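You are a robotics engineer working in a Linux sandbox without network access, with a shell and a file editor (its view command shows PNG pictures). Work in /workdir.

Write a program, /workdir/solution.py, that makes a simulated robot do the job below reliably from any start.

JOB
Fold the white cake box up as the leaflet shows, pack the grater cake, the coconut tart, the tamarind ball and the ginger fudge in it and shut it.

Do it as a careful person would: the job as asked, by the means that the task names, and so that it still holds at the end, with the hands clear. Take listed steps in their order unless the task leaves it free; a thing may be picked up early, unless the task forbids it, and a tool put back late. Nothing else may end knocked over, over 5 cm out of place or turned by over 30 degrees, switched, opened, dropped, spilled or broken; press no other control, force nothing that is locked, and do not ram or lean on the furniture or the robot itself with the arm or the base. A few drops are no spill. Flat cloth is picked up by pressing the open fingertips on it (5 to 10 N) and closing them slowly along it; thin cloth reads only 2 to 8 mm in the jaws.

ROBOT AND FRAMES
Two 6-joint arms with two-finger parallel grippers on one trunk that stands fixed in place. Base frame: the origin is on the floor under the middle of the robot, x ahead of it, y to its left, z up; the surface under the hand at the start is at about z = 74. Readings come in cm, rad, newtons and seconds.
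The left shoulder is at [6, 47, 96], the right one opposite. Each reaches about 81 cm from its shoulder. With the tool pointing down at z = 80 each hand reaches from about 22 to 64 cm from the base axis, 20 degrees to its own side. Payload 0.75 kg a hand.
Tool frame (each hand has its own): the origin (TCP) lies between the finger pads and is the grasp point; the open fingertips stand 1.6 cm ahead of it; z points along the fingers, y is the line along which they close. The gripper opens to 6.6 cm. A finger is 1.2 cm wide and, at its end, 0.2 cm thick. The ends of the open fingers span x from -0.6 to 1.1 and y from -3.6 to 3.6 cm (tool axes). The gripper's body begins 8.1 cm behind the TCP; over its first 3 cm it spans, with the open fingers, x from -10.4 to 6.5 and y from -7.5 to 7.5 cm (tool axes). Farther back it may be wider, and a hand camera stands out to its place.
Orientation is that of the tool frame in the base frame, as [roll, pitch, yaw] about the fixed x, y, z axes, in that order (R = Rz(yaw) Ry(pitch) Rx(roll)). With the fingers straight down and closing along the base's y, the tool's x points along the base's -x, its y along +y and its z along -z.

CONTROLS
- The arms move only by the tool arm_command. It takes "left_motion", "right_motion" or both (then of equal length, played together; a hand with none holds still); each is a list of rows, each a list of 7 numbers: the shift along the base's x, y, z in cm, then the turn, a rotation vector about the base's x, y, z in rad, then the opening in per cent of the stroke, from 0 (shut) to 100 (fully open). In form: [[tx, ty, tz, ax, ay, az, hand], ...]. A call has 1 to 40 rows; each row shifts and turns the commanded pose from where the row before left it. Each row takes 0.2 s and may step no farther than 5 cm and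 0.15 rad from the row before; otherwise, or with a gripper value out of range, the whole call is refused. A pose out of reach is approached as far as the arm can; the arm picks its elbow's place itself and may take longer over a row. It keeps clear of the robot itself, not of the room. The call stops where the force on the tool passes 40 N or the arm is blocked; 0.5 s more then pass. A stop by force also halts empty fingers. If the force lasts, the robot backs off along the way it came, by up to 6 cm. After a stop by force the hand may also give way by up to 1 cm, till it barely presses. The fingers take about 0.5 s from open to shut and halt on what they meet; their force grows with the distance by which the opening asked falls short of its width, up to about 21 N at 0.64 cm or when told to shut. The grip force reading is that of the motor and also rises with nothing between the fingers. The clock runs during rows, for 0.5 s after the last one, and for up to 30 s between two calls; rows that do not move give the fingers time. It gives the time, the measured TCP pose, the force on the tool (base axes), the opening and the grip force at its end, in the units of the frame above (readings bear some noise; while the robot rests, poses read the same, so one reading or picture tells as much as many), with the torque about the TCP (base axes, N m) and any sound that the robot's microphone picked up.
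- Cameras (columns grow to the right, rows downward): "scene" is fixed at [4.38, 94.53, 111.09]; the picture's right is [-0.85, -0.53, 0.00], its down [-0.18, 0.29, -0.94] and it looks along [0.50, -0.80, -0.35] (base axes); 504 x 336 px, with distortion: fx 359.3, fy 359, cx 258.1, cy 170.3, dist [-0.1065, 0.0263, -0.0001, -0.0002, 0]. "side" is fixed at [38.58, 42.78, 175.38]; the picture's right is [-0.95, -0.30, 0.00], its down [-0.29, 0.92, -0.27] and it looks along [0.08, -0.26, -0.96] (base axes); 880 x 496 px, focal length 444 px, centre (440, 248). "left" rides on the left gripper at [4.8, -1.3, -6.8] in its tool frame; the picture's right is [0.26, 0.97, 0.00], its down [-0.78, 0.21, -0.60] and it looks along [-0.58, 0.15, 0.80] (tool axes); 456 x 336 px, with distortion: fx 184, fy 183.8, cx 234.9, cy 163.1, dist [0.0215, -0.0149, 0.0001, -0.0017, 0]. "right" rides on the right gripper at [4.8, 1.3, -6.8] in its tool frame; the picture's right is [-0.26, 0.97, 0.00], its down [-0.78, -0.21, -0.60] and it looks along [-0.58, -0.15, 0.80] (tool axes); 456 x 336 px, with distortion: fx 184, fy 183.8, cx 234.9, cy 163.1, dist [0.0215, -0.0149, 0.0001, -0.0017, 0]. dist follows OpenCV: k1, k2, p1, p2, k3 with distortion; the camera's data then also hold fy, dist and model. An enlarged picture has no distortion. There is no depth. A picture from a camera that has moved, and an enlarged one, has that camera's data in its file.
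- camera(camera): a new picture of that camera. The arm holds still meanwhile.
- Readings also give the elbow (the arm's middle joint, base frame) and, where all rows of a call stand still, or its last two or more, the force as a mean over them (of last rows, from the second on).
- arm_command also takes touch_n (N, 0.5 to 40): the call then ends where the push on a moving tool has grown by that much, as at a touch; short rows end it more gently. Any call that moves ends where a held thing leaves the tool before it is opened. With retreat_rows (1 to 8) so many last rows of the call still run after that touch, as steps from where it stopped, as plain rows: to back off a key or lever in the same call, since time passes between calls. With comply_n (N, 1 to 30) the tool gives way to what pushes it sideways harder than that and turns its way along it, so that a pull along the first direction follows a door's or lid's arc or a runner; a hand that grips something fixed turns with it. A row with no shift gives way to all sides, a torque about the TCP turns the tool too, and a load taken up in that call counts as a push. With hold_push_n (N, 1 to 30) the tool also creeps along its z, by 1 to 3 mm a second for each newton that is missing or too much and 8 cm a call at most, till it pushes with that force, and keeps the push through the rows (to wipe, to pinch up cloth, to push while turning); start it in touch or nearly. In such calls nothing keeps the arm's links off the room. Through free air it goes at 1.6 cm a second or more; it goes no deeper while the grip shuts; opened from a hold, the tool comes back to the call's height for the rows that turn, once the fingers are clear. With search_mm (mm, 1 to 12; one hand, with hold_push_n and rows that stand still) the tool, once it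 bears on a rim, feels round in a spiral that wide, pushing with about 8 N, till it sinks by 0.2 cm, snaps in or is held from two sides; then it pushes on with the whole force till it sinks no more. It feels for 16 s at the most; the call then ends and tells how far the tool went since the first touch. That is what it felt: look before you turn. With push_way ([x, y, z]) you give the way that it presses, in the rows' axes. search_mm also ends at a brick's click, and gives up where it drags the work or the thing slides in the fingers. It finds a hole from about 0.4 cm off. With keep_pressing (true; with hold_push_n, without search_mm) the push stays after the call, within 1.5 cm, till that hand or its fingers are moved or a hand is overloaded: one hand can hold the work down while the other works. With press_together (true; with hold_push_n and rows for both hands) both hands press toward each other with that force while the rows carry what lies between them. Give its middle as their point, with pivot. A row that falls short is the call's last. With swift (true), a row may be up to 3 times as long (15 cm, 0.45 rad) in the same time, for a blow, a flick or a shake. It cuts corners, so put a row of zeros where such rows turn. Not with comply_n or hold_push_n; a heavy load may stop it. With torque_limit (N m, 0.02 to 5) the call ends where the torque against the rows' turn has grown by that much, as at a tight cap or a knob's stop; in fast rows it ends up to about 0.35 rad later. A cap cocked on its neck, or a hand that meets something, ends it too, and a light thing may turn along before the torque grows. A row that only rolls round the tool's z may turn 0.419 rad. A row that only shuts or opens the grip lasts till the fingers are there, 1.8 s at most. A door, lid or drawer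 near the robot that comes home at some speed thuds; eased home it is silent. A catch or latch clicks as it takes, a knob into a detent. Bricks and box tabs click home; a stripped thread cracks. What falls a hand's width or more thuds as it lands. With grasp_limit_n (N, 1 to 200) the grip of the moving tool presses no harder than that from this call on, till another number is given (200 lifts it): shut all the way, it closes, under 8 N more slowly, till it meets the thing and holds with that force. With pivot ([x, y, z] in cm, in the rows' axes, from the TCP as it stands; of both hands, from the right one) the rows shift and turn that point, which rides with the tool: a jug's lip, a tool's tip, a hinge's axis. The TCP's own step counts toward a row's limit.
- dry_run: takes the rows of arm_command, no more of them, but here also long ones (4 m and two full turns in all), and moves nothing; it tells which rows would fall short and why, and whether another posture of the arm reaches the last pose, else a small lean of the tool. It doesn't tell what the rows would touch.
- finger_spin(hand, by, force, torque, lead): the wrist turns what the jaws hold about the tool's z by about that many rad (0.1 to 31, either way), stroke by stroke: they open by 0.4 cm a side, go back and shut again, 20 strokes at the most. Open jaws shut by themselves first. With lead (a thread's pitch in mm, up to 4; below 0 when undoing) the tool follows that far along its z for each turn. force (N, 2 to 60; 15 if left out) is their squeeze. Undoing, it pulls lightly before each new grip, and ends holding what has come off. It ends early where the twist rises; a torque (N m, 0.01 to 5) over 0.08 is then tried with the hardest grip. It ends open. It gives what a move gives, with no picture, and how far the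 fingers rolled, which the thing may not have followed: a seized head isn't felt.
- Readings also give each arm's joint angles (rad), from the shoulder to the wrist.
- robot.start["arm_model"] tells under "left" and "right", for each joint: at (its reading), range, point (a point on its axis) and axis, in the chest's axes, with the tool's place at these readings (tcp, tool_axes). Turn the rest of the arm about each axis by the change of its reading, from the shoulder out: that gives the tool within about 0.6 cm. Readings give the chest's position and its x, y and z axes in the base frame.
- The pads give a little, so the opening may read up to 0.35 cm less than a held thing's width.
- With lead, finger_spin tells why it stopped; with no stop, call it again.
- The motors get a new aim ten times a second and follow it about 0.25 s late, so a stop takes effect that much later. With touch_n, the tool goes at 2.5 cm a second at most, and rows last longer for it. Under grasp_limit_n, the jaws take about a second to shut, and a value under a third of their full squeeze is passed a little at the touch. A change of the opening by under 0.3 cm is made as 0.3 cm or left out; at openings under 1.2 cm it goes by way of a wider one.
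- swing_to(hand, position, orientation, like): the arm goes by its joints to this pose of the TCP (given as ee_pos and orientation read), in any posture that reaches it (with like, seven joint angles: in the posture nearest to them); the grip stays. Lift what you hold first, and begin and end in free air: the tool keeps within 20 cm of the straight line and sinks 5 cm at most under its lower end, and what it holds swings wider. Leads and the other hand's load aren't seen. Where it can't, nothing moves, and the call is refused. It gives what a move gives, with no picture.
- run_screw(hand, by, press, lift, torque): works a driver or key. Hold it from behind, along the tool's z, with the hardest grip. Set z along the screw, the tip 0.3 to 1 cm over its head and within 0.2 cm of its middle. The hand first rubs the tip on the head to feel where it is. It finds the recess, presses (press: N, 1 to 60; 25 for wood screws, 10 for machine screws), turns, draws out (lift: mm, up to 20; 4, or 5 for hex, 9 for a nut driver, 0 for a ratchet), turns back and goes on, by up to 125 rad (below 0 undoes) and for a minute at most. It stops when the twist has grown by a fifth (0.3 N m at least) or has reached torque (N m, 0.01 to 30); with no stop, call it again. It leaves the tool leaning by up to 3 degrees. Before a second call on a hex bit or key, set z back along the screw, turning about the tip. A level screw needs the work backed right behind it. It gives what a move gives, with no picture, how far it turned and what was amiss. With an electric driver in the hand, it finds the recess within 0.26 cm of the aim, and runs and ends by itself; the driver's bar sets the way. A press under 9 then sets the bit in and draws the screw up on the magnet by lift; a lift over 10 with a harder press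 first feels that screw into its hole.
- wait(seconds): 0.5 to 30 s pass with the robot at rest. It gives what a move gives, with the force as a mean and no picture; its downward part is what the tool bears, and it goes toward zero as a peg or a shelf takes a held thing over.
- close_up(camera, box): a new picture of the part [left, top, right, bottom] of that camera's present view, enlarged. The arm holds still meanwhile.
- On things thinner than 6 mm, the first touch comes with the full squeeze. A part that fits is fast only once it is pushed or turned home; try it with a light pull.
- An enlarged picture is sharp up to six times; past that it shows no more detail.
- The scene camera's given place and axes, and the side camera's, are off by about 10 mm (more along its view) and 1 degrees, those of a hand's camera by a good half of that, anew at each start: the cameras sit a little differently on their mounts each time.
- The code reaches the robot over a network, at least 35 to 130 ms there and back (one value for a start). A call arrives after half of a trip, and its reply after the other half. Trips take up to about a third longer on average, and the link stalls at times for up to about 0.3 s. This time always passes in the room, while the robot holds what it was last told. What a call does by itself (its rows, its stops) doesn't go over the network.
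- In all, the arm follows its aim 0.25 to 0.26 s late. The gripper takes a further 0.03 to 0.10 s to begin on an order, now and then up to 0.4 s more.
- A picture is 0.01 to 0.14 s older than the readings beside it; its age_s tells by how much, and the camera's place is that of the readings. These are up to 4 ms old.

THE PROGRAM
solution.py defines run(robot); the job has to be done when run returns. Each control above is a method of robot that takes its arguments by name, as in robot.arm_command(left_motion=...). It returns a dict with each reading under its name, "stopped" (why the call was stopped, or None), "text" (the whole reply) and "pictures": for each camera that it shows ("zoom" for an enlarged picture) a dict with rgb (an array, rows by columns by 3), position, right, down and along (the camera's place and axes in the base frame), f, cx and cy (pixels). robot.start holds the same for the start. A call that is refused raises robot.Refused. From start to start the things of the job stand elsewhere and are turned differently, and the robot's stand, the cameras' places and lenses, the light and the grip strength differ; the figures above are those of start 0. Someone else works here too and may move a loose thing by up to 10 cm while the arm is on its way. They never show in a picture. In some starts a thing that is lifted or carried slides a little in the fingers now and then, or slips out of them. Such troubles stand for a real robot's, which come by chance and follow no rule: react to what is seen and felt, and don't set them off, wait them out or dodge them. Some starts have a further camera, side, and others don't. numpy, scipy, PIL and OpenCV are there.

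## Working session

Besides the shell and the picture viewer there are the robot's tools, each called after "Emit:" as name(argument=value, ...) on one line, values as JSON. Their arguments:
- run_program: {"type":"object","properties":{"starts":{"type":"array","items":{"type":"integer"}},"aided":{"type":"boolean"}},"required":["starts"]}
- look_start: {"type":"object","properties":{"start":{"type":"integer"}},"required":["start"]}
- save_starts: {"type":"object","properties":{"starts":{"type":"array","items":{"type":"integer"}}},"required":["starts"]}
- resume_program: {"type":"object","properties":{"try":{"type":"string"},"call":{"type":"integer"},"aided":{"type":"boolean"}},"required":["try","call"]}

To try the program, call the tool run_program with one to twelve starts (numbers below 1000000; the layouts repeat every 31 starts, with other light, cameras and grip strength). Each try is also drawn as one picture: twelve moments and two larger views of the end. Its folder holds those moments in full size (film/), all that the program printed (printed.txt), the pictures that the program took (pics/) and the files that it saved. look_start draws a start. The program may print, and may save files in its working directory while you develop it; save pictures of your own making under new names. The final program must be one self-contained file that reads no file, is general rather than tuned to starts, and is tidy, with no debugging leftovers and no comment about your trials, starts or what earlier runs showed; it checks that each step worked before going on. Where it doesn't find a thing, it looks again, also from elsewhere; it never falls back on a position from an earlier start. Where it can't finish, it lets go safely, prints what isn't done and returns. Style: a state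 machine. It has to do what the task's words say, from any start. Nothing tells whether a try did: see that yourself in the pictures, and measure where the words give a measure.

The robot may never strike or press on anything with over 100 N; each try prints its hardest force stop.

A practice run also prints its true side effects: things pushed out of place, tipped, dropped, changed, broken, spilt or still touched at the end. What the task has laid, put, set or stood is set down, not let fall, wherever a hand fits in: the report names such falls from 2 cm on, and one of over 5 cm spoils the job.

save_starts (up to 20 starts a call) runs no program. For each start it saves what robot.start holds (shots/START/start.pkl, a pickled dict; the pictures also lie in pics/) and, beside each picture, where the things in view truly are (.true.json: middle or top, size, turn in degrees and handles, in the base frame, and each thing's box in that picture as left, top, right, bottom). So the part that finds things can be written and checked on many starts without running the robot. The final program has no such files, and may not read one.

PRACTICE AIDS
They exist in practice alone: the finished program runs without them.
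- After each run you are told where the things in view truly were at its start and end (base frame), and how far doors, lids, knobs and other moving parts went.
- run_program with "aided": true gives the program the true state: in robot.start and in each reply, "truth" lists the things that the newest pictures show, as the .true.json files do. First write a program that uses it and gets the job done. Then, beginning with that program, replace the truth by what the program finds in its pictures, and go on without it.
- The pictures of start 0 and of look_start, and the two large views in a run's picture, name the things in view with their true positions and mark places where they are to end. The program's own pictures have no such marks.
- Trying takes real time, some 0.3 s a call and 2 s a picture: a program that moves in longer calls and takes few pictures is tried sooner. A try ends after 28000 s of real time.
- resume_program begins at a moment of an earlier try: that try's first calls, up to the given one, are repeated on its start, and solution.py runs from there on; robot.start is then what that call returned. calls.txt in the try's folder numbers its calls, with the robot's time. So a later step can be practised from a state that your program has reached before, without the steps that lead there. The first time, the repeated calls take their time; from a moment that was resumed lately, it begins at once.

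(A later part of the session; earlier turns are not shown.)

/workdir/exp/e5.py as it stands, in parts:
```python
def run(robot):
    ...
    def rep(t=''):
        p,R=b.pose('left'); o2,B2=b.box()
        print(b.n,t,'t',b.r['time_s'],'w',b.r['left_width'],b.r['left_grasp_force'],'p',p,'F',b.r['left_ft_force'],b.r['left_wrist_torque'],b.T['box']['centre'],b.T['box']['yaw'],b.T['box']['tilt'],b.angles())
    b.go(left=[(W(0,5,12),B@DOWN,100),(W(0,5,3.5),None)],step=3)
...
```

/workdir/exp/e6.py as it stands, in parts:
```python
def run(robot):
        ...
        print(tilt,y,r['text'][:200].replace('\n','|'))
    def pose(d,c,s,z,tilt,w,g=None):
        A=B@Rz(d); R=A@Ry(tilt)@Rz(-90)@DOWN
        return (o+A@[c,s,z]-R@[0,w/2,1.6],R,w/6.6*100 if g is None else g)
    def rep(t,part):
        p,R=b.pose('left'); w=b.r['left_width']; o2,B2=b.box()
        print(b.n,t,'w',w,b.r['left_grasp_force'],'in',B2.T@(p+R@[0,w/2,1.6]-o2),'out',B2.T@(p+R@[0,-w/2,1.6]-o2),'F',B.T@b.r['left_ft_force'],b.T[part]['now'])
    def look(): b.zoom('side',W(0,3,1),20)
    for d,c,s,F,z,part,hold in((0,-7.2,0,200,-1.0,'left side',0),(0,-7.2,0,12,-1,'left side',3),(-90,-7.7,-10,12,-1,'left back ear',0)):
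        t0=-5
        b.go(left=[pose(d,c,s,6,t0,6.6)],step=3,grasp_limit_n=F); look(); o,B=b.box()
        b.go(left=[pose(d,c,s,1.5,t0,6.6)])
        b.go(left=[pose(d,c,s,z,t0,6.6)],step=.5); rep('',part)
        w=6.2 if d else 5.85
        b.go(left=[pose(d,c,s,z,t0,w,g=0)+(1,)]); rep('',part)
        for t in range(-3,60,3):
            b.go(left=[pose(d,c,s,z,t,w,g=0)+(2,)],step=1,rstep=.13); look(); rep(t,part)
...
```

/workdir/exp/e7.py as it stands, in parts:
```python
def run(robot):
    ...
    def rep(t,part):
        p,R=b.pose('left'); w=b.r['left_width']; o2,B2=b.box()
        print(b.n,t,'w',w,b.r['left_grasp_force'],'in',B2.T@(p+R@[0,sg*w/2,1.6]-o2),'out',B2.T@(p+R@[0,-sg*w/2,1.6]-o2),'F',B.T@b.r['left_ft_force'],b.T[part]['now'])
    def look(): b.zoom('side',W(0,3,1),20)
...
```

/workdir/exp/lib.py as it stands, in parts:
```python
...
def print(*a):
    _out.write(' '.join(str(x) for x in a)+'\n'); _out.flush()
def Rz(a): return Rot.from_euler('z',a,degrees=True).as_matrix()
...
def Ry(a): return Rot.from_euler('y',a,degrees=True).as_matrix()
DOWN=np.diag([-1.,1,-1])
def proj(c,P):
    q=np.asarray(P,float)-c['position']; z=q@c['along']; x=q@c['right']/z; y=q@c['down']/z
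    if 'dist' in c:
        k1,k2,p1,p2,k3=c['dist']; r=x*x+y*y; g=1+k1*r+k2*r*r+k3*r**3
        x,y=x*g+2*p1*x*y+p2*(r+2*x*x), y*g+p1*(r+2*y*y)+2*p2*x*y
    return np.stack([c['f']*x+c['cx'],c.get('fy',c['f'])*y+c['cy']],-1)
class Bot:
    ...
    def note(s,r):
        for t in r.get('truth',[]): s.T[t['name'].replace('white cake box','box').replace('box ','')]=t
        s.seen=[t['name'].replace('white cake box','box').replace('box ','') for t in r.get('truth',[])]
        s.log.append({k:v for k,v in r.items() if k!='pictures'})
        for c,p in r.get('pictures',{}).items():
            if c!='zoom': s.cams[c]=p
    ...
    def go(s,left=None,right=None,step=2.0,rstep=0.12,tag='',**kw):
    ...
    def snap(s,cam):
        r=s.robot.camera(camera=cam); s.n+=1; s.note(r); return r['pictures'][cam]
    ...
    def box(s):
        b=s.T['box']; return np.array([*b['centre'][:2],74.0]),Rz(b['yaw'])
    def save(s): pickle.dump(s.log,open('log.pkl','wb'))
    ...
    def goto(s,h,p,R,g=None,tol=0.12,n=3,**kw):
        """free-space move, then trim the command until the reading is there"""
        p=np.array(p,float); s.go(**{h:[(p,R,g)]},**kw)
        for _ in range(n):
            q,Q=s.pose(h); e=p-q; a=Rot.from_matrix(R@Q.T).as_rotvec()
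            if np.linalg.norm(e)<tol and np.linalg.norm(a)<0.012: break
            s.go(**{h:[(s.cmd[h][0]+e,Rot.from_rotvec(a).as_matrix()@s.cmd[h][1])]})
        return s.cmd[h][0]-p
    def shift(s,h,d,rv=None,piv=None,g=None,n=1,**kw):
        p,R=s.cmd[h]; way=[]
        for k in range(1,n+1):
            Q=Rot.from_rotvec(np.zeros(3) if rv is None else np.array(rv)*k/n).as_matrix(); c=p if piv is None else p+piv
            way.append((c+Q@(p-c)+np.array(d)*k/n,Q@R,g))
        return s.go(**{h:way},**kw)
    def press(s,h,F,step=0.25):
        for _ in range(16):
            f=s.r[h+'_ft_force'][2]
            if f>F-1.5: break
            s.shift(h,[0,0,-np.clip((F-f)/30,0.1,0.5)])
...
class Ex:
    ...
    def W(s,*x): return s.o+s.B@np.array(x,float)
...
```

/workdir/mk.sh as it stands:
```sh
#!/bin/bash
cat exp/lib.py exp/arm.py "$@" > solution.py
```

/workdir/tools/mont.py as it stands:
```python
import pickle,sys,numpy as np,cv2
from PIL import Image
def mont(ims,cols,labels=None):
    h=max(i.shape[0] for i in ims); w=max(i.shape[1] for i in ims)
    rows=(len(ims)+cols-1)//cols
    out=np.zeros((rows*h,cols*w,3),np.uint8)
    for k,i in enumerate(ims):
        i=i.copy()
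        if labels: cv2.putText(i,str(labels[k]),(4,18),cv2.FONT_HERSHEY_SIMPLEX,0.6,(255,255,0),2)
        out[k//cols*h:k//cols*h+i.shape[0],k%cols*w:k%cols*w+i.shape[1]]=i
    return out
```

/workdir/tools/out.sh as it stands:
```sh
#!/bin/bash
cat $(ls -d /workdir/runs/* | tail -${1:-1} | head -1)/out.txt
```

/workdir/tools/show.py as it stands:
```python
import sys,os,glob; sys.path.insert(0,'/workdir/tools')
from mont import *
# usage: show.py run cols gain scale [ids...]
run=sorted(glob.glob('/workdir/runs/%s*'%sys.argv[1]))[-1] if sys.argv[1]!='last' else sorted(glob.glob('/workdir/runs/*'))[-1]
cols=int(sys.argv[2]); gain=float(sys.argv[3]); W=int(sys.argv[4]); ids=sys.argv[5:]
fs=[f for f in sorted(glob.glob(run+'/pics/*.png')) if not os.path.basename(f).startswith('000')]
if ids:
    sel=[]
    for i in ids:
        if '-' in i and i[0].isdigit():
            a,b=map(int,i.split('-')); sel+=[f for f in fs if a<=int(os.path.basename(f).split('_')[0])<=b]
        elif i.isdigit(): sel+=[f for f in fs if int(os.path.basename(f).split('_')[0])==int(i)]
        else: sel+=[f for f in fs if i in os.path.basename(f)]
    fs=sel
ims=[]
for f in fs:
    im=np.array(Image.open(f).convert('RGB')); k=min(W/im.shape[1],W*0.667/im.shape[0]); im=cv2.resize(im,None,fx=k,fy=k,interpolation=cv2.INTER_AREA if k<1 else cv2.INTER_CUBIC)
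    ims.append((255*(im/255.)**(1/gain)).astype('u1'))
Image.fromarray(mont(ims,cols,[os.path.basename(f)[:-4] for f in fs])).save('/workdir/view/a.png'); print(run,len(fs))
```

```bash
cd /workdir; cat > exp/e14.py <<'E'
def run(robot):
    e=Ex(robot,'left'); b=e.b; h='left'; W=e.W
    def pose(x,z,tilt,w,y=0):
        R=e.B@Ry(tilt)@Rz(-90)@DOWN
        return (W(x,y,z)-R@[0,w/2,1.6],R,w/6.6*100)
    def tips():
        p,R=b.pose(h); w=b.r['left_width']; return p+R@[0,w/2,1.6],p+R@[0,-w/2,1.6]
    def rep(t,pic=True):
        A,Bt=tips()
        if pic: b.snap('left') if 0 else None; c=b.cams['left']; p,R=b.pose(h)
        if pic:
            r=robot.close_up(camera='left',box=BOX); b.note(r); b.n+=1
        o,B=b.box()
        print(b.n,t,'w',b.r['left_width'],b.r['left_grasp_force'],'A',B.T@(A-o),'B',B.T@(Bt-o),'F',B.T@b.r['left_ft_force'],'tq %.2f'%(B.T@b.r['left_wrist_torque'])[1],b.T['left side']['now'])
    c=b.cams['left']; p,R=b.pose(h); u=proj(c,p+R@[0,-3.0,1.6]); BOX=[int(u[0]-45),int(u[1]-33),int(u[0]+45),int(u[1]+33)]; print(BOX)
    for N,t0 in ((5,-4),(10,-4)):
        b.go(left=[pose(-6.9,6,t0,6.6)],step=3,grasp_limit_n=N); e.rep('over')
        p,R,g=pose(-6.9,1.2,t0,6.6); b.goto(h,p,R); b.snap('left')
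        b.go(left=[(None,None,None,5)],hold_push_n=12); rep('pressed')
        b.go(left=[(None,None,0,1),(None,None,0,4)]); rep('shut')
        for k in range(24):
            b.cmd[h]=b.cmd[h]
            b.shift(h,[0,0,0],e.B@[0,np.radians(2),0],tips()[0]-b.pose(h)[0],n=2); rep(k)
            if b.r['left_width']<4: break
        b.go(left=[(None,None,100,2)]); b.shift(h,[0,0,5]); e.rep('end')
        if b.T['left side']['now']>5: break
    b.save()
E
./mk.sh exp/e14.py
```

```text
(no output)
```

Emit:
run_program(starts=[0], aided=true)

```text
start 0: the program ran to its end; ended at 45 s after 51 calls; force stops 0; side effects: none; picture: runs/024_start0/film.png
truly, at the start (base frame, cm): white cake box middle [41.0, 19.8, 74.1], turned 17.0 degrees; grater cake middle [45.0, -8.2, 75.5], turned -69.0 degrees; white cake box inside top [41.0, 19.9, 74.3], turned 17.0 degrees; coconut tart middle [47.3, -15.9, 75.4], turned -73.0 degrees; tamarind ball middle [53.0, -5.7, 75.7], turned -73.0 degrees; ginger fudge middle [55.4, -13.4, 75.4], turned 7.0 degrees; white cake box left side middle [30.9, 16.7, 74.1], turned to 0.0 degrees (shut 90.0, open 0.0); white cake box left front ear middle [34.1, 5.9, 74.1], turned to -0.0 degrees (shut 90.0, open 0.0); white cake box front wall middle [44.2, 9.1, 74.1], turned to -0.0 degrees (shut 90.0, open 0.0); white cake box wall top middle [45.0, 6.4, 74.1], turned to -0.0 degrees (shut 90.0, open 0.0); white cake box left back ear middle [27.7, 27.3, 74.1], turned to 0.0 degrees (shut 90.0, open 0.0); cooling tray middle [50.2, -10.8, 74.6], turned -73.0 degrees; white cake box inner wall middle [45.8, 3.8, 74.1], turned to 0.0 degrees (shut 90.0, open 0.0); white cake box back wall middle [37.9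, 30.4, 74.1], turned to -0.0 degrees (shut 90.0, open 0.0); white cake box right side middle [51.2, 22.8, 74.1], turned to 0.0 degrees (shut 90.0, open 0.0); white cake box right front ear middle [54.4, 12.0, 74.1], turned to -0.0 degrees (shut 90.0, open 0.0)
truly, at the end (base frame, cm): white cake box middle [41.1, 18.9, 74.1], turned 16.0 degrees; grater cake middle [45.0, -8.2, 75.5], turned -69.0 degrees; white cake box inside top [41.1, 19.1, 74.3], turned 16.0 degrees; coconut tart middle [47.3, -15.9, 75.4], turned -73.0 degrees; tamarind ball middle [53.0, -5.7, 75.7], turned -73.0 degrees; ginger fudge middle [55.4, -13.4, 75.4], turned 7.0 degrees; white cake box left side middle [31.0, 15.9, 74.2], turned to 0.3 degrees (shut 90.0, open 0.0); white cake box left back ear middle [27.8, 26.5, 74.2], turned to 0.3 degrees (shut 90.0, open 0.0); white cake box left front ear middle [34.2, 5.1, 74.2], turned to 0.0 degrees (shut 90.0, open 0.0); white cake box back wall middle [38.0, 29.6, 74.2], turned to 0.0 degrees (shut 90.0, open 0.0); white cake box front wall middle [44.3, 8.3, 74.2], turned to 0.2 degrees (shut 90.0, open 0.0); white cake box wall top middle [45.1, 5.6, 74.2], turned to -0.0 degrees (shut 90.0, open 0.0); white cake box inner wall middle [45.9, 2.9, 74.2], turned to -0.0 degrees (shut 90.0, open 0.0); white cake box right side middle [51.3, 21.9, 74.2], turned to 0.1 degrees (shut 90.0, open 0.0); white cake box left lid wing middle [25.7, 37.3, 74.2], turned to 0.1 degrees (shut 90.0, open 0.0); white cake box right back ear middle [48.2, 32.6, 74.2], turned to 0.2 degrees (shut 90.0, open 0.0)
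truly, parts that move: white cake box left side turns from 90 (shut) to 0 (open) degrees: 0 at the start, 0 to 12.5 on the way, 0.3 at the end; white cake box left front ear turns from 90 (shut) to 0 (open) degrees: -0 at the start, -0 to -0 on the way, 0 at the end; white cake box front wall turns from 90 (shut) to 0 (open) degrees: -0 at the start, -0 to 0.2 on the way, 0.2 at the end; white cake box wall top turns from 90 (shut) to 0 (open) degrees: -0 at the start, -0 to -0 on the way, -0 at the end; white cake box left back ear turns from 90 (shut) to 0 (open) degrees: 0 at the start, 0 to 0.3 on the way, 0.3 at the end; white cake box inner wall turns from 90 (shut) to 0 (open) degrees: 0 at the start, 0 to 0 on the way, -0 at the end; white cake box back wall turns from 90 (shut) to 0 (open) degrees: -0 at the start, -0 to 0.2 on the way, 0 at the end; white cake box right side turns from 90 (shut) to 0 (open) degrees: 0 at the start, 0 to 0.1 on the way, 0.1 at the end
```

```bash
cd /workdir; tools/out.sh
```

```text
[131, 97, 221, 163]
3 over t 2.8 w 6.6 p [-10.4  -0.1   8.2] F [1.7, -2.5, 4.2] [41.0, 19.8, 74.1] 17.0 0 {}
10 pressed w 6.56 0.2 A [-7.05  0.27  0.39] B [-13.6    0.29  -0.06] F [-4.95 13.23 24.4 ] tq 0.09 0.0
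12 shut w 6.26 3.4 A [-7.01  0.31  0.36] B [-13.25   0.34  -0.09] F [-4.49  8.9  22.2 ] tq 0.02 0.0
14 0 w 6.05 5.9 A [-7.1   0.33  0.35] B [-13.14   0.34   0.1 ] F [-5.27 13.22 19.7 ] tq -0.83 1.7
16 1 w 6.05 5.7 A [-7.09  0.39  0.35] B [-13.14   0.38   0.28] F [-5.71 14.5  19.  ] tq -0.80 3.9
18 2 w 6.05 5.6 A [-7.04  0.41  0.34] B [-13.09   0.39   0.48] F [-6.48 15.05 19.2 ] tq -0.83 6.6
20 3 w 4.9 1.4 A [-6.94  0.54  0.31] B [-11.83   0.55   0.61] F [ 0.65  8.27 16.4 ] tq -0.51 0.4
22 4 w 3.64 1.2 A [-7.06  0.52  0.29] B [-10.68   0.48   0.62] F [-0.55 10.04 13.3 ] tq -0.50 0.4
25 end t 22.9 w 6.56 p [-10.2   1.1   5. ] F [-1.0, 0.5, -7.1] [40.9, 19.1, 74.1] 16.0 0 {}
27 over t 24.0 w 6.56 p [-10.3   0.5   5.3] F [7.0, -8.5, -4.3] [40.9, 19.1, 74.1] 16.0 0 {}
34 pressed w 6.6 0.6 A [-6.7  -0.45  0.44] B [-13.28  -0.4   -0.05] F [-5.14  8.55 16.3 ] tq 0.67 0.4
36 shut w 6.09 9.5 A [-7.04 -0.35  0.41] B [-13.11  -0.2   -0.04] F [-6.29  7.47 14.7 ] tq -0.10 0.3
38 0 w 6.09 8.4 A [-7.01 -0.33  0.39] B [-13.1   -0.19   0.11] F [-6.2  12.56 14.  ] tq -0.59 2.4
40 1 w 6.09 8.5 A [-7.08 -0.3   0.38] B [-13.16  -0.19   0.3 ] F [-6.64 11.44 12.8 ] tq -0.58 5.0
42 2 w 6.09 8.3 A [-7.04 -0.31  0.34] B [-13.12  -0.2    0.49] F [-4.99  9.68 15.6 ] tq -0.60 7.6
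44 3 w 6.05 9.7 A [-7.02 -0.27  0.31] B [-13.06  -0.17   0.66] F [-6.09 11.9  12.7 ] tq -0.70 10.0
46 4 w 6.02 9.0 A [-7.   -0.13  0.33] B [-12.99  -0.03   0.9 ] F [-7.21 12.66 12.1 ] tq -0.67 12.5
48 5 w 3.94 0.0 A [-7.22 -0.24  0.29] B [-11.13  -0.23   0.8 ] F [-2.72 10.46  8.  ] tq -0.36 0.0
51 end t 44.7 w 6.6 p [-10.2   0.4   5.3] F [-2.6, 2.3, -5.8] [41.1, 18.9, 74.1] 16.0 0 {}
```

```bash
cd /workdir; python3 tools/show.py last 4 1.3 400
```

```text
/workdir/runs/024_start0 22
```

View /workdir/view/a.png

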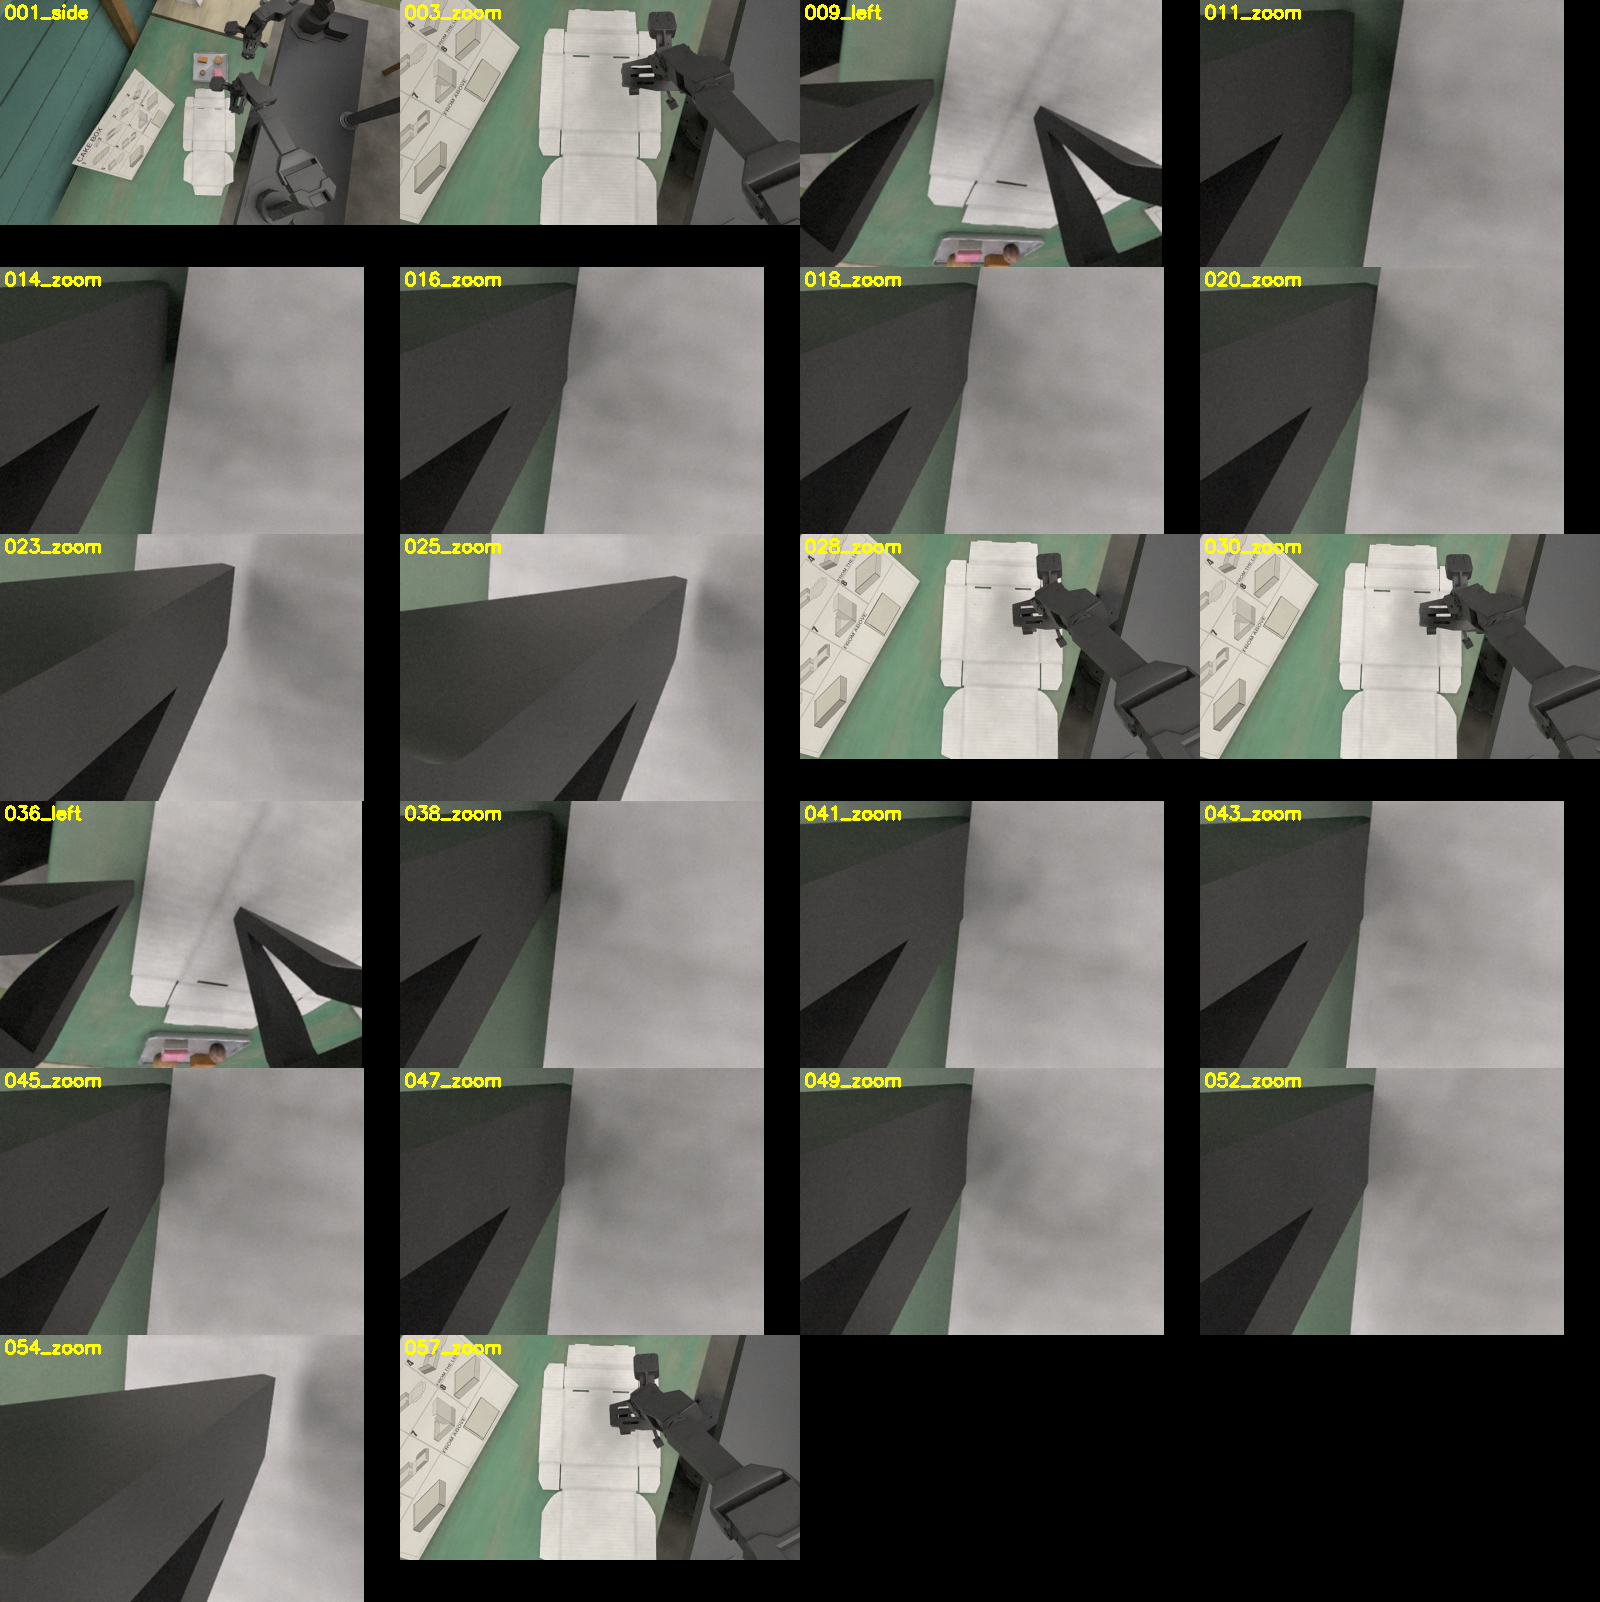

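```bash
cd /workdir; cat > exp/e15.py <<'E'
def run(robot):
    e=Ex(robot,'left'); b=e.b; h='left'; W=e.W
    def pose(x,z,tilt,w,y=0):
        R=e.B@Ry(tilt)@Rz(-90)@DOWN
        return (W(x,y,z)-R@[0,w/2,1.6],R,w/6.6*100)
    def tips():
        p,R=b.pose(h); w=b.r['left_width']; return p+R@[0,w/2,1.6],p+R@[0,-w/2,1.6]
    def rep(t,pic=True):
        A,Bt=tips(); b.snap('left'); o,B=b.box()
        print(b.n,t,'w',b.r['left_width'],b.r['left_grasp_force'],'A',B.T@(A-o),'B',B.T@(Bt-o),'F',B.T@b.r['left_ft_force'],'tq %.2f'%(B.T@b.r['left_wrist_torque'])[1],b.T['left side']['now'],b.T['box']['centre'])
    for N,F in ((15,16),(200,20)):
        b.go(left=[pose(-6.9,6,-4,6.6)],step=3,grasp_limit_n=8); e.rep('over')
        p,R,g=pose(-6.9,1.2,-4,6.6); b.goto(h,p,R)
        b.go(left=[(None,None,None,5)],hold_push_n=12); rep('pressed')
        b.go(left=[(None,None,0,1),(None,None,0,4)]); rep('shut')
        for k in range(16):
            kw=dict(hold_push_n=F,push_way=[0,0,-1]) if k else {}
            if k==2: kw['grasp_limit_n']=N
            b.shift(h,[0,0,0],e.B@[0,np.radians(2 if k<3 else 4),0],tips()[0]-b.pose(h)[0],n=2,**kw); rep(k)
            if b.r['left_width']<4.3 and b.T['left side']['now']<30: break
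        b.go(left=[(None,None,100,2)]); b.shift(h,[0,0,5]); e.rep('end')
        if b.T['left side']['now']>5: break
    b.save()
E
./mk.sh exp/e15.py
```

```text
(no output)
```

Emit:
run_program(starts=[0], aided=true)

```text
start 0: the program ran to its end; ended at 42 s after 45 calls; force stops 2, the hardest at 40 N; side effects: none; picture: runs/025_start0/film.png
truly, at the start (base frame, cm): white cake box middle [41.0, 19.8, 74.1], turned 17.0 degrees; grater cake middle [45.0, -8.2, 75.5], turned -69.0 degrees; white cake box inside top [41.0, 19.9, 74.3], turned 17.0 degrees; coconut tart middle [47.3, -15.9, 75.4], turned -73.0 degrees; tamarind ball middle [53.0, -5.7, 75.7], turned -73.0 degrees; ginger fudge middle [55.4, -13.4, 75.4], turned 7.0 degrees; white cake box left side middle [30.9, 16.7, 74.1], turned to 0.0 degrees (shut 90.0, open 0.0); white cake box left front ear middle [34.1, 5.9, 74.1], turned to -0.0 degrees (shut 90.0, open 0.0); white cake box front wall middle [44.2, 9.1, 74.1], turned to -0.0 degrees (shut 90.0, open 0.0); white cake box wall top middle [45.0, 6.4, 74.1], turned to -0.0 degrees (shut 90.0, open 0.0); white cake box left back ear middle [27.7, 27.3, 74.1], turned to 0.0 degrees (shut 90.0, open 0.0); cooling tray middle [50.2, -10.8, 74.6], turned -73.0 degrees; white cake box inner wall middle [45.8, 3.8, 74.1], turned to 0.0 degrees (shut 90.0, open 0.0); white cake box back wall middle [37.9, 30.4, 74.1], turned to -0.0 degrees (shut 90.0, open 0.0); white cake box right side middle [51.2, 22.8, 74.1], turned to 0.0 degrees (shut 90.0, open 0.0); white cake box right front ear middle [54.4, 12.0, 74.1], turned to -0.0 degrees (shut 90.0, open 0.0)
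truly, at the end (base frame, cm): white cake box middle [41.1, 18.6, 74.2], turned 17.0 degrees; grater cake middle [45.0, -8.2, 75.5], turned -69.0 degrees; white cake box inside top [41.1, 18.8, 74.3], turned 17.0 degrees; coconut tart middle [47.3, -15.9, 75.4], turned -73.0 degrees; tamarind ball middle [53.0, -5.7, 75.7], turned -73.0 degrees; ginger fudge middle [55.4, -13.4, 75.4], turned 7.0 degrees; white cake box left side middle [31.0, 15.5, 74.2], turned to 0.5 degrees (shut 90.0, open 0.0); white cake box left back ear middle [27.8, 26.2, 74.2], turned to 0.6 degrees (shut 90.0, open 0.0); white cake box left front ear middle [34.2, 4.8, 74.2], turned to 0.3 degrees (shut 90.0, open 0.0); white cake box back wall middle [37.9, 29.3, 74.2], turned to -0.0 degrees (shut 90.0, open 0.0); white cake box front wall middle [44.3, 8.0, 74.2], turned to 0.1 degrees (shut 90.0, open 0.0); white cake box wall top middle [45.1, 5.3, 74.2], turned to -0.0 degrees (shut 90.0, open 0.0); white cake box inner wall middle [45.9, 2.7, 74.2], turned to -0.0 degrees (shut 90.0, open 0.0); white cake box right side middle [51.3, 21.7, 74.2], turned to 0.0 degrees (shut 90.0, open 0.0); white cake box left lid wing middle [25.6, 37.0, 74.2], turned to 0.1 degrees (shut 90.0, open 0.0); white cake box lid middle [34.9, 39.4, 74.1], turned to 0.0 degrees (shut 90.0, open 0.0)
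truly, parts that move: white cake box left side turns from 90 (shut) to 0 (open) degrees: 0 at the start, 0 to 12.3 on the way, 0.5 at the end; white cake box left front ear turns from 90 (shut) to 0 (open) degrees: -0 at the start, -0 to 0.3 on the way, 0.3 at the end; white cake box front wall turns from 90 (shut) to 0 (open) degrees: -0 at the start, -0 to 0.3 on the way, 0.1 at the end; white cake box wall top turns from 90 (shut) to 0 (open) degrees: -0 at the start, -0 to -0 on the way, -0 at the end; white cake box left back ear turns from 90 (shut) to 0 (open) degrees: 0 at the start, 0 to 0.6 on the way, 0.6 at the end; white cake box inner wall turns from 90 (shut) to 0 (open) degrees: 0 at the start, 0 to 0 on the way, -0 at the end; white cake box back wall turns from 90 (shut) to 0 (open) degrees: -0 at the start, -0 to 0.2 on the way, -0 at the end; white cake box right side turns from 90 (shut) to 0 (open) degrees: 0 at the start, 0 to 0 on the way, 0 at the end
```

```bash
cd /workdir; tools/out.sh
```

```text
3 over t 2.9 w 6.6 p [-10.4  -0.1   8.2] F [1.8, -2.5, 4.2] [41.0, 19.8, 74.1] 17.0 0 {}
9 pressed w 6.6 0.0 A [-6.96  0.1   0.4 ] B [-13.54   0.14  -0.07] F [-2.83  5.46 25.8 ] tq 0.56 0.0 [41.1, 19.7, 74.1]
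11 shut w 6.12 8.0 A [-7.01  0.01  0.38] B [-13.11  -0.03  -0.07] F [-4.81 10.43 22.1 ] tq 0.17 -0.0 [40.9, 19.5, 74.1]
13 0 w 6.12 7.9 A [-6.99  0.04  0.36] B [-13.1   -0.02   0.1 ] F [-6.47 13.71 20.5 ] tq -0.79 2.3 [40.9, 19.5, 74.1]
15 1 w 6.12 7.7 A [-6.97  0.2   0.35] B [-13.09   0.24   0.29] F [-6.03 13.45 17.3 ] tq -0.75 4.8 [40.9, 19.5, 74.1]
17 2 w 6.09 12.3 A [-6.95  0.24  0.34] B [-13.04   0.28   0.49] F [-7.61 13.41 19.5 ] tq -0.86 7.4 [40.9, 19.5, 74.1]
19 3 w 6.09 12.0 A [-6.93  0.32  0.26] B [-12.99   0.34   0.82] F [-5.96 15.73 21.2 ] tq -1.00 12.3 [40.9, 19.5, 74.1]
21 4 w 2.28 0.3 A [-7.2   0.45  0.22] B [-9.45  0.42  0.6 ] F [1.03 3.24 7.7 ] tq 0.09 0.1 [39.7, 18.8, 74.1]
22  left t 21.5 p [31.22 16.33 76.41] err [-0.22 -0.48 -0.2 ] rerr [-1.47  0.97  0.79] F [-3.2, -0.9, 7.3] w 6.43 0.1 stopped in row 2 (left hand): the force on the tool passed its limit at 40 N (the readings are from after the stop); the commanded pose is now the measured one
24 end t 22.7 w 6.56 p [-10.1   0.9   6.1] F [-1.3, 1.5, -5.8] [41.0, 18.9, 74.1] 16.0 0 {}
26 over t 23.9 w 6.56 p [-9.9  0.4  6.4] F [5.8, -8.3, -3.7] [41.0, 18.9, 74.1] 16.0 0 {}
30 pressed w 6.6 0.6 A [-6.82  0.02  0.43] B [-13.4    0.06  -0.08] F [-1.78  6.13 25.3 ] tq 1.04 0.3 [41.0, 18.9, 74.1]
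32 shut w 5.98 7.8 A [-7.11 -0.03  0.4 ] B [-13.07   0.04  -0.05] F [-3.72  3.36 22.4 ] tq 0.30 0.3 [40.8, 18.8, 74.1]
34 0 w 5.98 7.5 A [-7.11  0.01  0.35] B [-13.08   0.07   0.07] F [-6.99 12.62 19.3 ] tq -0.74 2.4 [40.8, 18.8, 74.1]
36 1 w 5.98 7.4 A [-7.04  0.01  0.35] B [-13.02   0.05   0.27] F [-9.49 15.52 22.8 ] tq -0.80 4.8 [40.8, 18.8, 74.1]
38 2 w 5.95 21.0 A [-7.12  0.03  0.33] B [-13.07   0.06   0.47] F [-8.71 14.98 22.9 ] tq -0.85 7.6 [40.9, 18.8, 74.1]
39  left t 38.4 p [31.21 15.8  76.1 ] err [ 0.37 -0.33 -0.56] rerr [-0.5  -2.46 -0.63] F [4.4, -6.6, 2.4] w 4.96 0.0 stopped in row 2 (left hand): the force on the tool passed its limit at 40 N (the readings are from after the stop); the commanded pose is now the measured one
40 3 w 4.96 0.0 A [-8.05  0.07  0.32] B [-12.99   0.19   0.69] F [ 2.28 -7.6   2.4 ] tq 0.01 0.5 [41.2, 18.7, 74.1]
42 4 w 0.0 14.9 A [-10.37   0.51   0.84] B [-10.37   0.51   0.84] F [-5.44  8.88  2.6 ] tq -0.22 0.5 [41.1, 18.6, 74.2]
45 end t 42.0 w 6.6 p [-10.4   0.9   6. ] F [-2.6, 2.7, -5.8] [41.1, 18.6, 74.2] 17.0 0 {}
```

```bash
cd /workdir; cat > exp/e15.py <<'E'
def run(robot):
    e=Ex(robot,'left'); b=e.b; h='left'; W=e.W
    def pose(x,z,tilt,w,y=0):
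        R=e.B@Ry(tilt)@Rz(-90)@DOWN
        return (W(x,y,z)-R@[0,w/2,1.6],R,w/6.6*100)
    def tips():
        p,R=b.pose(h); w=b.r['left_width']; return p+R@[0,w/2,1.6],p+R@[0,-w/2,1.6]
    def rep(t,pic=True):
        A,Bt=tips()
        if pic: b.snap('left')
        o,B=b.box()
        print(b.n,t,'w',b.r['left_width'],b.r['left_grasp_force'],'A',B.T@(A-o),'B',B.T@(Bt-o),'F',B.T@b.r['left_ft_force'],'tq',(B.T@b.r['left_wrist_torque']),'off',B.T@(b.cmd[h][0]-b.pose(h)[0]),b.T['left side']['now'],b.T['box']['centre'])
    b.go(left=[pose(-6.9,6,-4,6.6)],step=3,grasp_limit_n=8); e.rep('over')
    b.go(left=[pose(-6.9,3,-4,6.6)]); rep('air',0)
    for k in range(5):
        b.shift(h,[0,0,0],e.B@[0,np.radians(4),0],tips()[0]-b.pose(h)[0],n=2); rep('air',0)
    for N,F in ((200,19),(200,22)):
        b.go(left=[pose(-6.9,6,-4,6.6)],step=3,grasp_limit_n=8); e.rep('over')
        p,R,g=pose(-6.9,1.2,-4,6.6); b.goto(h,p,R)
        b.press(h,F); rep('pressed')
        b.go(left=[(None,None,0,1),(None,None,0,4)]); rep('shut')
        for k in range(16):
            kw={}
            if k==1: kw['grasp_limit_n']=N
            f=e.B.T@b.r['left_ft_force']; d=[0,np.clip((f[1]-6)/30,-.2,.2),np.clip((f[2]-F)/40,-.2,.2)]
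            b.shift(h,e.B@d,e.B@[0,np.radians(2 if k<2 else 4),0],tips()[0]-b.pose(h)[0],n=2,**kw); rep(k)
            if b.r['left_width']<4.3 and b.T['left side']['now']<30 or b.r['stopped']: break
        b.go(left=[(None,None,100,2)]); b.shift(h,[0,0,5]); e.rep('end')
        if b.T['left side']['now']>5: break
    b.save()
E
./mk.sh exp/e15.py
```

```text
(no output)
```

Emit:
run_program(starts=[0], aided=true)

```text
start 0: the program ran to its end; ended at 53 s after 46 calls; force stops 0; side effects: none; picture: runs/026_start0/film.png
truly, at the start (base frame, cm): white cake box middle [41.0, 19.8, 74.1], turned 17.0 degrees; grater cake middle [45.0, -8.2, 75.5], turned -69.0 degrees; white cake box inside top [41.0, 19.9, 74.3], turned 17.0 degrees; coconut tart middle [47.3, -15.9, 75.4], turned -73.0 degrees; tamarind ball middle [53.0, -5.7, 75.7], turned -73.0 degrees; ginger fudge middle [55.4, -13.4, 75.4], turned 7.0 degrees; white cake box left side middle [30.9, 16.7, 74.1], turned to 0.0 degrees (shut 90.0, open 0.0); white cake box left front ear middle [34.1, 5.9, 74.1], turned to -0.0 degrees (shut 90.0, open 0.0); white cake box front wall middle [44.2, 9.1, 74.1], turned to -0.0 degrees (shut 90.0, open 0.0); white cake box wall top middle [45.0, 6.4, 74.1], turned to -0.0 degrees (shut 90.0, open 0.0); white cake box left back ear middle [27.7, 27.3, 74.1], turned to 0.0 degrees (shut 90.0, open 0.0); cooling tray middle [50.2, -10.8, 74.6], turned -73.0 degrees; white cake box inner wall middle [45.8, 3.8, 74.1], turned to 0.0 degrees (shut 90.0, open 0.0); white cake box back wall middle [37.9, 30.4, 74.1], turned to -0.0 degrees (shut 90.0, open 0.0); white cake box right side middle [51.2, 22.8, 74.1], turned to 0.0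 degrees (shut 90.0, open 0.0); white cake box right front ear middle [54.4, 12.0, 74.1], turned to -0.0 degrees (shut 90.0, open 0.0)
truly, at the end (base frame, cm): white cake box middle [43.8, 21.6, 74.1], turned 20.0 degrees; grater cake middle [45.0, -8.2, 75.5], turned -69.0 degrees; white cake box inside top [43.7, 21.8, 74.3], turned 20.0 degrees; coconut tart middle [47.3, -15.9, 75.4], turned -73.0 degrees; tamarind ball middle [53.0, -5.7, 75.7], turned -73.0 degrees; ginger fudge middle [55.4, -13.4, 75.4], turned 7.0 degrees; white cake box left side middle [33.8, 17.9, 74.2], turned to 0.0 degrees (shut 90.0, open 0.0); white cake box left back ear middle [30.0, 28.3, 74.2], turned to 0.5 degrees (shut 90.0, open 0.0); white cake box left front ear middle [37.7, 7.4, 74.2], turned to 0.5 degrees (shut 90.0, open 0.0); white cake box back wall middle [39.9, 32.1, 74.1], turned to 0.0 degrees (shut 90.0, open 0.0); white cake box front wall middle [47.6, 11.2, 74.2], turned to 0.1 degrees (shut 90.0, open 0.0); white cake box wall top middle [48.6, 8.6, 74.2], turned to 0.0 degrees (shut 90.0, open 0.0); white cake box left lid wing middle [27.1, 39.0, 74.2], turned to 0.1 degrees (shut 90.0, open 0.0); white cake box inner wall middle [49.6, 6.0, 74.2], turned to -0.1 degrees (shut 90.0, open 0.0); white cake box right side middle [53.7, 25.3, 74.2], turned to 0.0 degrees (shut 90.0, open 0.0); white cake box lid middle [36.2, 42.0, 74.1], turned to -0.0 degrees (shut 90.0, open 0.0)
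truly, parts that move: white cake box left side turns from 90 (shut) to 0 (open) degrees: 0 at the start, 0 to 9.5 on the way, 0 at the end; white cake box left front ear turns from 90 (shut) to 0 (open) degrees: -0 at the start, -0 to 0.5 on the way, 0.5 at the end; white cake box front wall turns from 90 (shut) to 0 (open) degrees: -0 at the start, -0 to 0.7 on the way, 0.1 at the end; white cake box wall top turns from 90 (shut) to 0 (open) degrees: -0 at the start, -0 to -0 on the way, 0 at the end; white cake box left back ear turns from 90 (shut) to 0 (open) degrees: 0 at the start, 0 to 0.5 on the way, 0.5 at the end; white cake box inner wall turns from 90 (shut) to 0 (open) degrees: 0 at the start, -0.1 to 0 on the way, -0.1 at the end; white cake box back wall turns from 90 (shut) to 0 (open) degrees: -0 at the start, -0 to 0.1 on the way, 0 at the end; white cake box right side turns from 90 (shut) to 0 (open) degrees: 0 at the start, 0 to 0 on the way, 0 at the end
```

```bash
cd /workdir; tools/out.sh
```

```text
3 over t 2.9 w 6.6 p [-10.4  -0.1   8.2] F [1.5, -2.9, 4.2] [41.0, 19.8, 74.1] 17.0 0 {}
4 air w 6.6 0.0 A [-7.06 -0.11  3.78] B [-13.66  -0.11   3.47] F [ 1.56 -3.09  3.9 ] tq [0.27 0.1  0.04] off [ 0.13  0.09 -0.85] 0.0 [41.0, 19.8, 74.1]
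5 air w 6.6 0.2 A [-7.24  0.34  3.35] B [-13.84   0.38   3.47] F [-4.63 10.51  0.9 ] tq [-0.29 -0.18 -0.02] off [ 0.32 -0.36 -0.41] 0.0 [41.0, 19.8, 74.1]
6 air w 6.6 0.1 A [-7.18  0.36  3.38] B [-13.76   0.39   3.95] F [-5.53  9.95  1.3 ] tq [-0.25 -0.21  0.  ] off [ 0.26 -0.38 -0.44] 0.0 [41.0, 19.8, 74.1]
7 air w 6.6 0.2 A [-7.16  0.33  3.36] B [-13.68   0.33   4.4 ] F [-5.98  8.83  0.3 ] tq [-0.22 -0.25  0.01] off [ 0.23 -0.34 -0.42] 0.0 [41.0, 19.8, 74.1]
8 air w 6.6 0.0 A [-7.21  0.31  3.36] B [-13.64   0.33   4.84] F [-5.58  9.44  1.8 ] tq [-0.2  -0.23  0.06] off [ 0.29 -0.33 -0.42] 0.0 [41.0, 19.8, 74.1]
9 air w 6.6 0.1 A [-7.23  0.35  3.36] B [-13.53   0.3    5.3 ] F [-6.24  9.02  2.  ] tq [-0.18 -0.25  0.03] off [ 0.3  -0.32 -0.42] 0.0 [41.0, 19.8, 74.1]
11 over t 9.9 w 6.6 p [-10.4   0.4   6.8] F [7.3, -8.1, -3.4] [41.0, 19.8, 74.1] 17.0 0 {}
18 pressed w 6.6 0.0 A [-6.95  0.2   0.38] B [-13.53   0.16  -0.09] F [-1.49  5.06 20.5 ] tq [0.52 0.61 0.05] off [ 0.03 -0.09 -1.24] 0.0 [41.0, 19.7, 74.1]
20 shut w 6.09 8.2 A [-6.96  0.08  0.37] B [-13.03  -0.01  -0.08] F [-3.56  7.89 18.1 ] tq [ 0.16 -0.11  0.01] off [ 0.04  0.01 -1.24] 0.0 [40.8, 19.5, 74.1]
22 0 w 6.09 7.3 A [-7.06  0.15  0.36] B [-13.14   0.06   0.08] F [-4.92 10.77 18.7 ] tq [-0.02 -0.77  0.08] off [ 0.05  0.03 -1.24] 2.1 [40.9, 19.5, 74.1]
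24 1 w 4.66 21.1 A [-8.38  0.1   0.34] B [-13.04   0.18   0.28] F [-5.76  7.51 20.  ] tq [ 0.03 -0.65 -0.12] off [ 0.32  0.22 -1.23] 5.2 [41.2, 19.7, 74.1]
26 2 w 4.01 21.3 A [-9.    0.07  0.4 ] B [-13.     0.16   0.63] F [-8.99  9.23 17.3 ] tq [-0.05 -0.61 -0.12] off [ 0.49  0.23 -1.24] 9.5 [41.3, 19.8, 74.1]
29 end t 31.6 w 6.56 p [-12.    1.    4.9] F [-1.4, 2.8, -6.8] [42.3, 20.5, 74.1] 18.0 0 {}
31 over t 32.7 w 6.56 p [-10.5   0.6   6.6] F [5.7, -4.8, -3.8] [42.3, 20.5, 74.1] 18.0 0 {}
37 pressed w 6.6 0.5 A [-6.87  0.06  0.4 ] B [-13.45   0.13  -0.09] F [-0.59  3.35 21.9 ] tq [ 0.57  0.93 -0.04] off [-0.11 -0.02 -1.3 ] 0.0 [42.3, 20.5, 74.1]
39 shut w 5.92 7.3 A [-7.18  0.04  0.38] B [-13.08   0.15  -0.07] F [-4.3   4.24 22.3 ] tq [ 0.66  0.52 -0.16] off [ 0.2   0.07 -1.3 ] 0.1 [42.0, 20.3, 74.1]
41 0 w 5.92 6.9 A [-7.17  0.1   0.37] B [-13.08   0.2    0.08] F [-7.27 12.56 18.  ] tq [-0.03 -0.66 -0.17] off [ 0.2  -0.04 -1.26] 2.0 [42.0, 20.3, 74.1]
43 1 w 3.91 20.2 A [-9.18 -0.    0.39] B [-13.08   0.18   0.35] F [-5.33  4.07 17.7 ] tq [ 0.58 -0.28  0.03] off [ 0.39  0.32 -1.41] 4.4 [42.7, 20.8, 74.1]
46 end t 53.3 w 6.6 p [-12.5   0.8   4.6] F [-2.3, 1.4, -6.3] [43.8, 21.6, 74.1] 20.0 0 {}
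```

```bash
cd /workdir; python3 - <<'E'
s=open('exp/e15.py').read()
a=s.index("    b.go(left=[pose(-6.9,6,-4,6.6)],step=3,grasp_limit_n=8); e.rep('over')"); 
s=s[:a]+'''    for NS,F in (((8,12,16,19,19),21),((8,13,18,200,200),24)):
        b.go(left=[pose(-6.9,6,-4,6.6)],step=3,grasp_limit_n=7); e.rep('over')
        p,R,g=pose(-6.8,1.2,-3,6.6); b.goto(h,p,R)
        b.press(h,F); rep('pressed')
        b.go(left=[(None,None,0,1),(None,None,0,4)]); rep('shut')
        for k in range(20):
            kw={}
            if k<5: kw['grasp_limit_n']=NS[k]
            f=e.B.T@b.r['left_ft_force']; d=[0,0,np.clip((f[2]-F)/40,-.2,.2)]
            b.shift(h,e.B@d,e.B@[0,np.radians(2 if k<9 else 4),0],tips()[0]-b.pose(h)[0],n=2,**kw); rep(k)
            if b.r['left_width']<4.3 and b.T['left side']['now']<30 or b.r['stopped']: break
        b.go(left=[(None,None,100,2)]); b.shift(h,[0,0,5]); e.rep('end')
        if b.T['left side']['now']>5: break
    b.save()
'''
open('exp/e15.py','w').write(s)
E
./mk.sh exp/e15.py
```

```text
(no output)
```

Emit:
run_program(starts=[0], aided=true)

```text
start 0: the program ran to its end; ended at 43 s after 48 calls; force stops 2, the hardest at 40 N; side effects: none; picture: runs/027_start0/film.png
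truly, at the start (base frame, cm): white cake box middle [41.0, 19.8, 74.1], turned 17.0 degrees; grater cake middle [45.0, -8.2, 75.5], turned -69.0 degrees; white cake box inside top [41.0, 19.9, 74.3], turned 17.0 degrees; coconut tart middle [47.3, -15.9, 75.4], turned -73.0 degrees; tamarind ball middle [53.0, -5.7, 75.7], turned -73.0 degrees; ginger fudge middle [55.4, -13.4, 75.4], turned 7.0 degrees; white cake box left side middle [30.9, 16.7, 74.1], turned to 0.0 degrees (shut 90.0, open 0.0); white cake box left front ear middle [34.1, 5.9, 74.1], turned to -0.0 degrees (shut 90.0, open 0.0); white cake box front wall middle [44.2, 9.1, 74.1], turned to -0.0 degrees (shut 90.0, open 0.0); white cake box wall top middle [45.0, 6.4, 74.1], turned to -0.0 degrees (shut 90.0, open 0.0); white cake box left back ear middle [27.7, 27.3, 74.1], turned to 0.0 degrees (shut 90.0, open 0.0); cooling tray middle [50.2, -10.8, 74.6], turned -73.0 degrees; white cake box inner wall middle [45.8, 3.8, 74.1], turned to 0.0 degrees (shut 90.0, open 0.0); white cake box back wall middle [37.9, 30.4, 74.1], turned to -0.0 degrees (shut 90.0, open 0.0); white cake box right side middle [51.2, 22.8, 74.1], turned to 0.0 degrees (shut 90.0, open 0.0); white cake box right front ear middle [54.4, 12.0, 74.1], turned to -0.0 degrees (shut 90.0, open 0.0)
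truly, at the end (base frame, cm): white cake box middle [42.3, 19.5, 74.1], turned 18.0 degrees; grater cake middle [45.0, -8.2, 75.5], turned -69.0 degrees; white cake box inside top [42.3, 19.6, 74.3], turned 18.0 degrees; coconut tart middle [47.3, -15.9, 75.4], turned -73.0 degrees; tamarind ball middle [53.0, -5.7, 75.7], turned -73.0 degrees; ginger fudge middle [55.4, -13.4, 75.4], turned 7.0 degrees; white cake box left side middle [32.2, 16.2, 74.2], turned to 0.4 degrees (shut 90.0, open 0.0); white cake box left back ear middle [28.8, 26.7, 74.2], turned to 0.3 degrees (shut 90.0, open 0.0); white cake box left front ear middle [35.8, 5.5, 74.2], turned to 0.3 degrees (shut 90.0, open 0.0); white cake box back wall middle [38.9, 30.0, 74.1], turned to 0.0 degrees (shut 90.0, open 0.0); white cake box front wall middle [45.8, 8.9, 74.2], turned to 0.1 degrees (shut 90.0, open 0.0); white cake box wall top middle [46.7, 6.2, 74.2], turned to -0.0 degrees (shut 90.0, open 0.0); white cake box inner wall middle [47.5, 3.6, 74.2], turned to -0.0 degrees (shut 90.0, open 0.0); white cake box right side middle [52.4, 22.8, 74.2], turned to 0.1 degrees (shut 90.0, open 0.0); white cake box left lid wing middle [26.3, 37.4, 74.2], turned to 0.1 degrees (shut 90.0, open 0.0); white cake box lid middle [35.6, 40.1, 74.1], turned to -0.0 degrees (shut 90.0, open 0.0)
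truly, parts that move: white cake box left side turns from 90 (shut) to 0 (open) degrees: 0 at the start, 0 to 8 on the way, 0.4 at the end; white cake box left front ear turns from 90 (shut) to 0 (open) degrees: -0 at the start, -0 to 0.4 on the way, 0.3 at the end; white cake box front wall turns from 90 (shut) to 0 (open) degrees: -0 at the start, -0 to 0.1 on the way, 0.1 at the end; white cake box wall top turns from 90 (shut) to 0 (open) degrees: -0 at the start, -0 to -0 on the way, -0 at the end; white cake box left back ear turns from 90 (shut) to 0 (open) degrees: 0 at the start, 0 to 0.3 on the way, 0.3 at the end; white cake box inner wall turns from 90 (shut) to 0 (open) degrees: 0 at the start, 0 to 0 on the way, -0 at the end; white cake box back wall turns from 90 (shut) to 0 (open) degrees: -0 at the start, -0 to 0.2 on the way, 0 at the end; white cake box right side turns from 90 (shut) to 0 (open) degrees: 0 at the start, 0 to 0.1 on the way, 0.1 at the end
```

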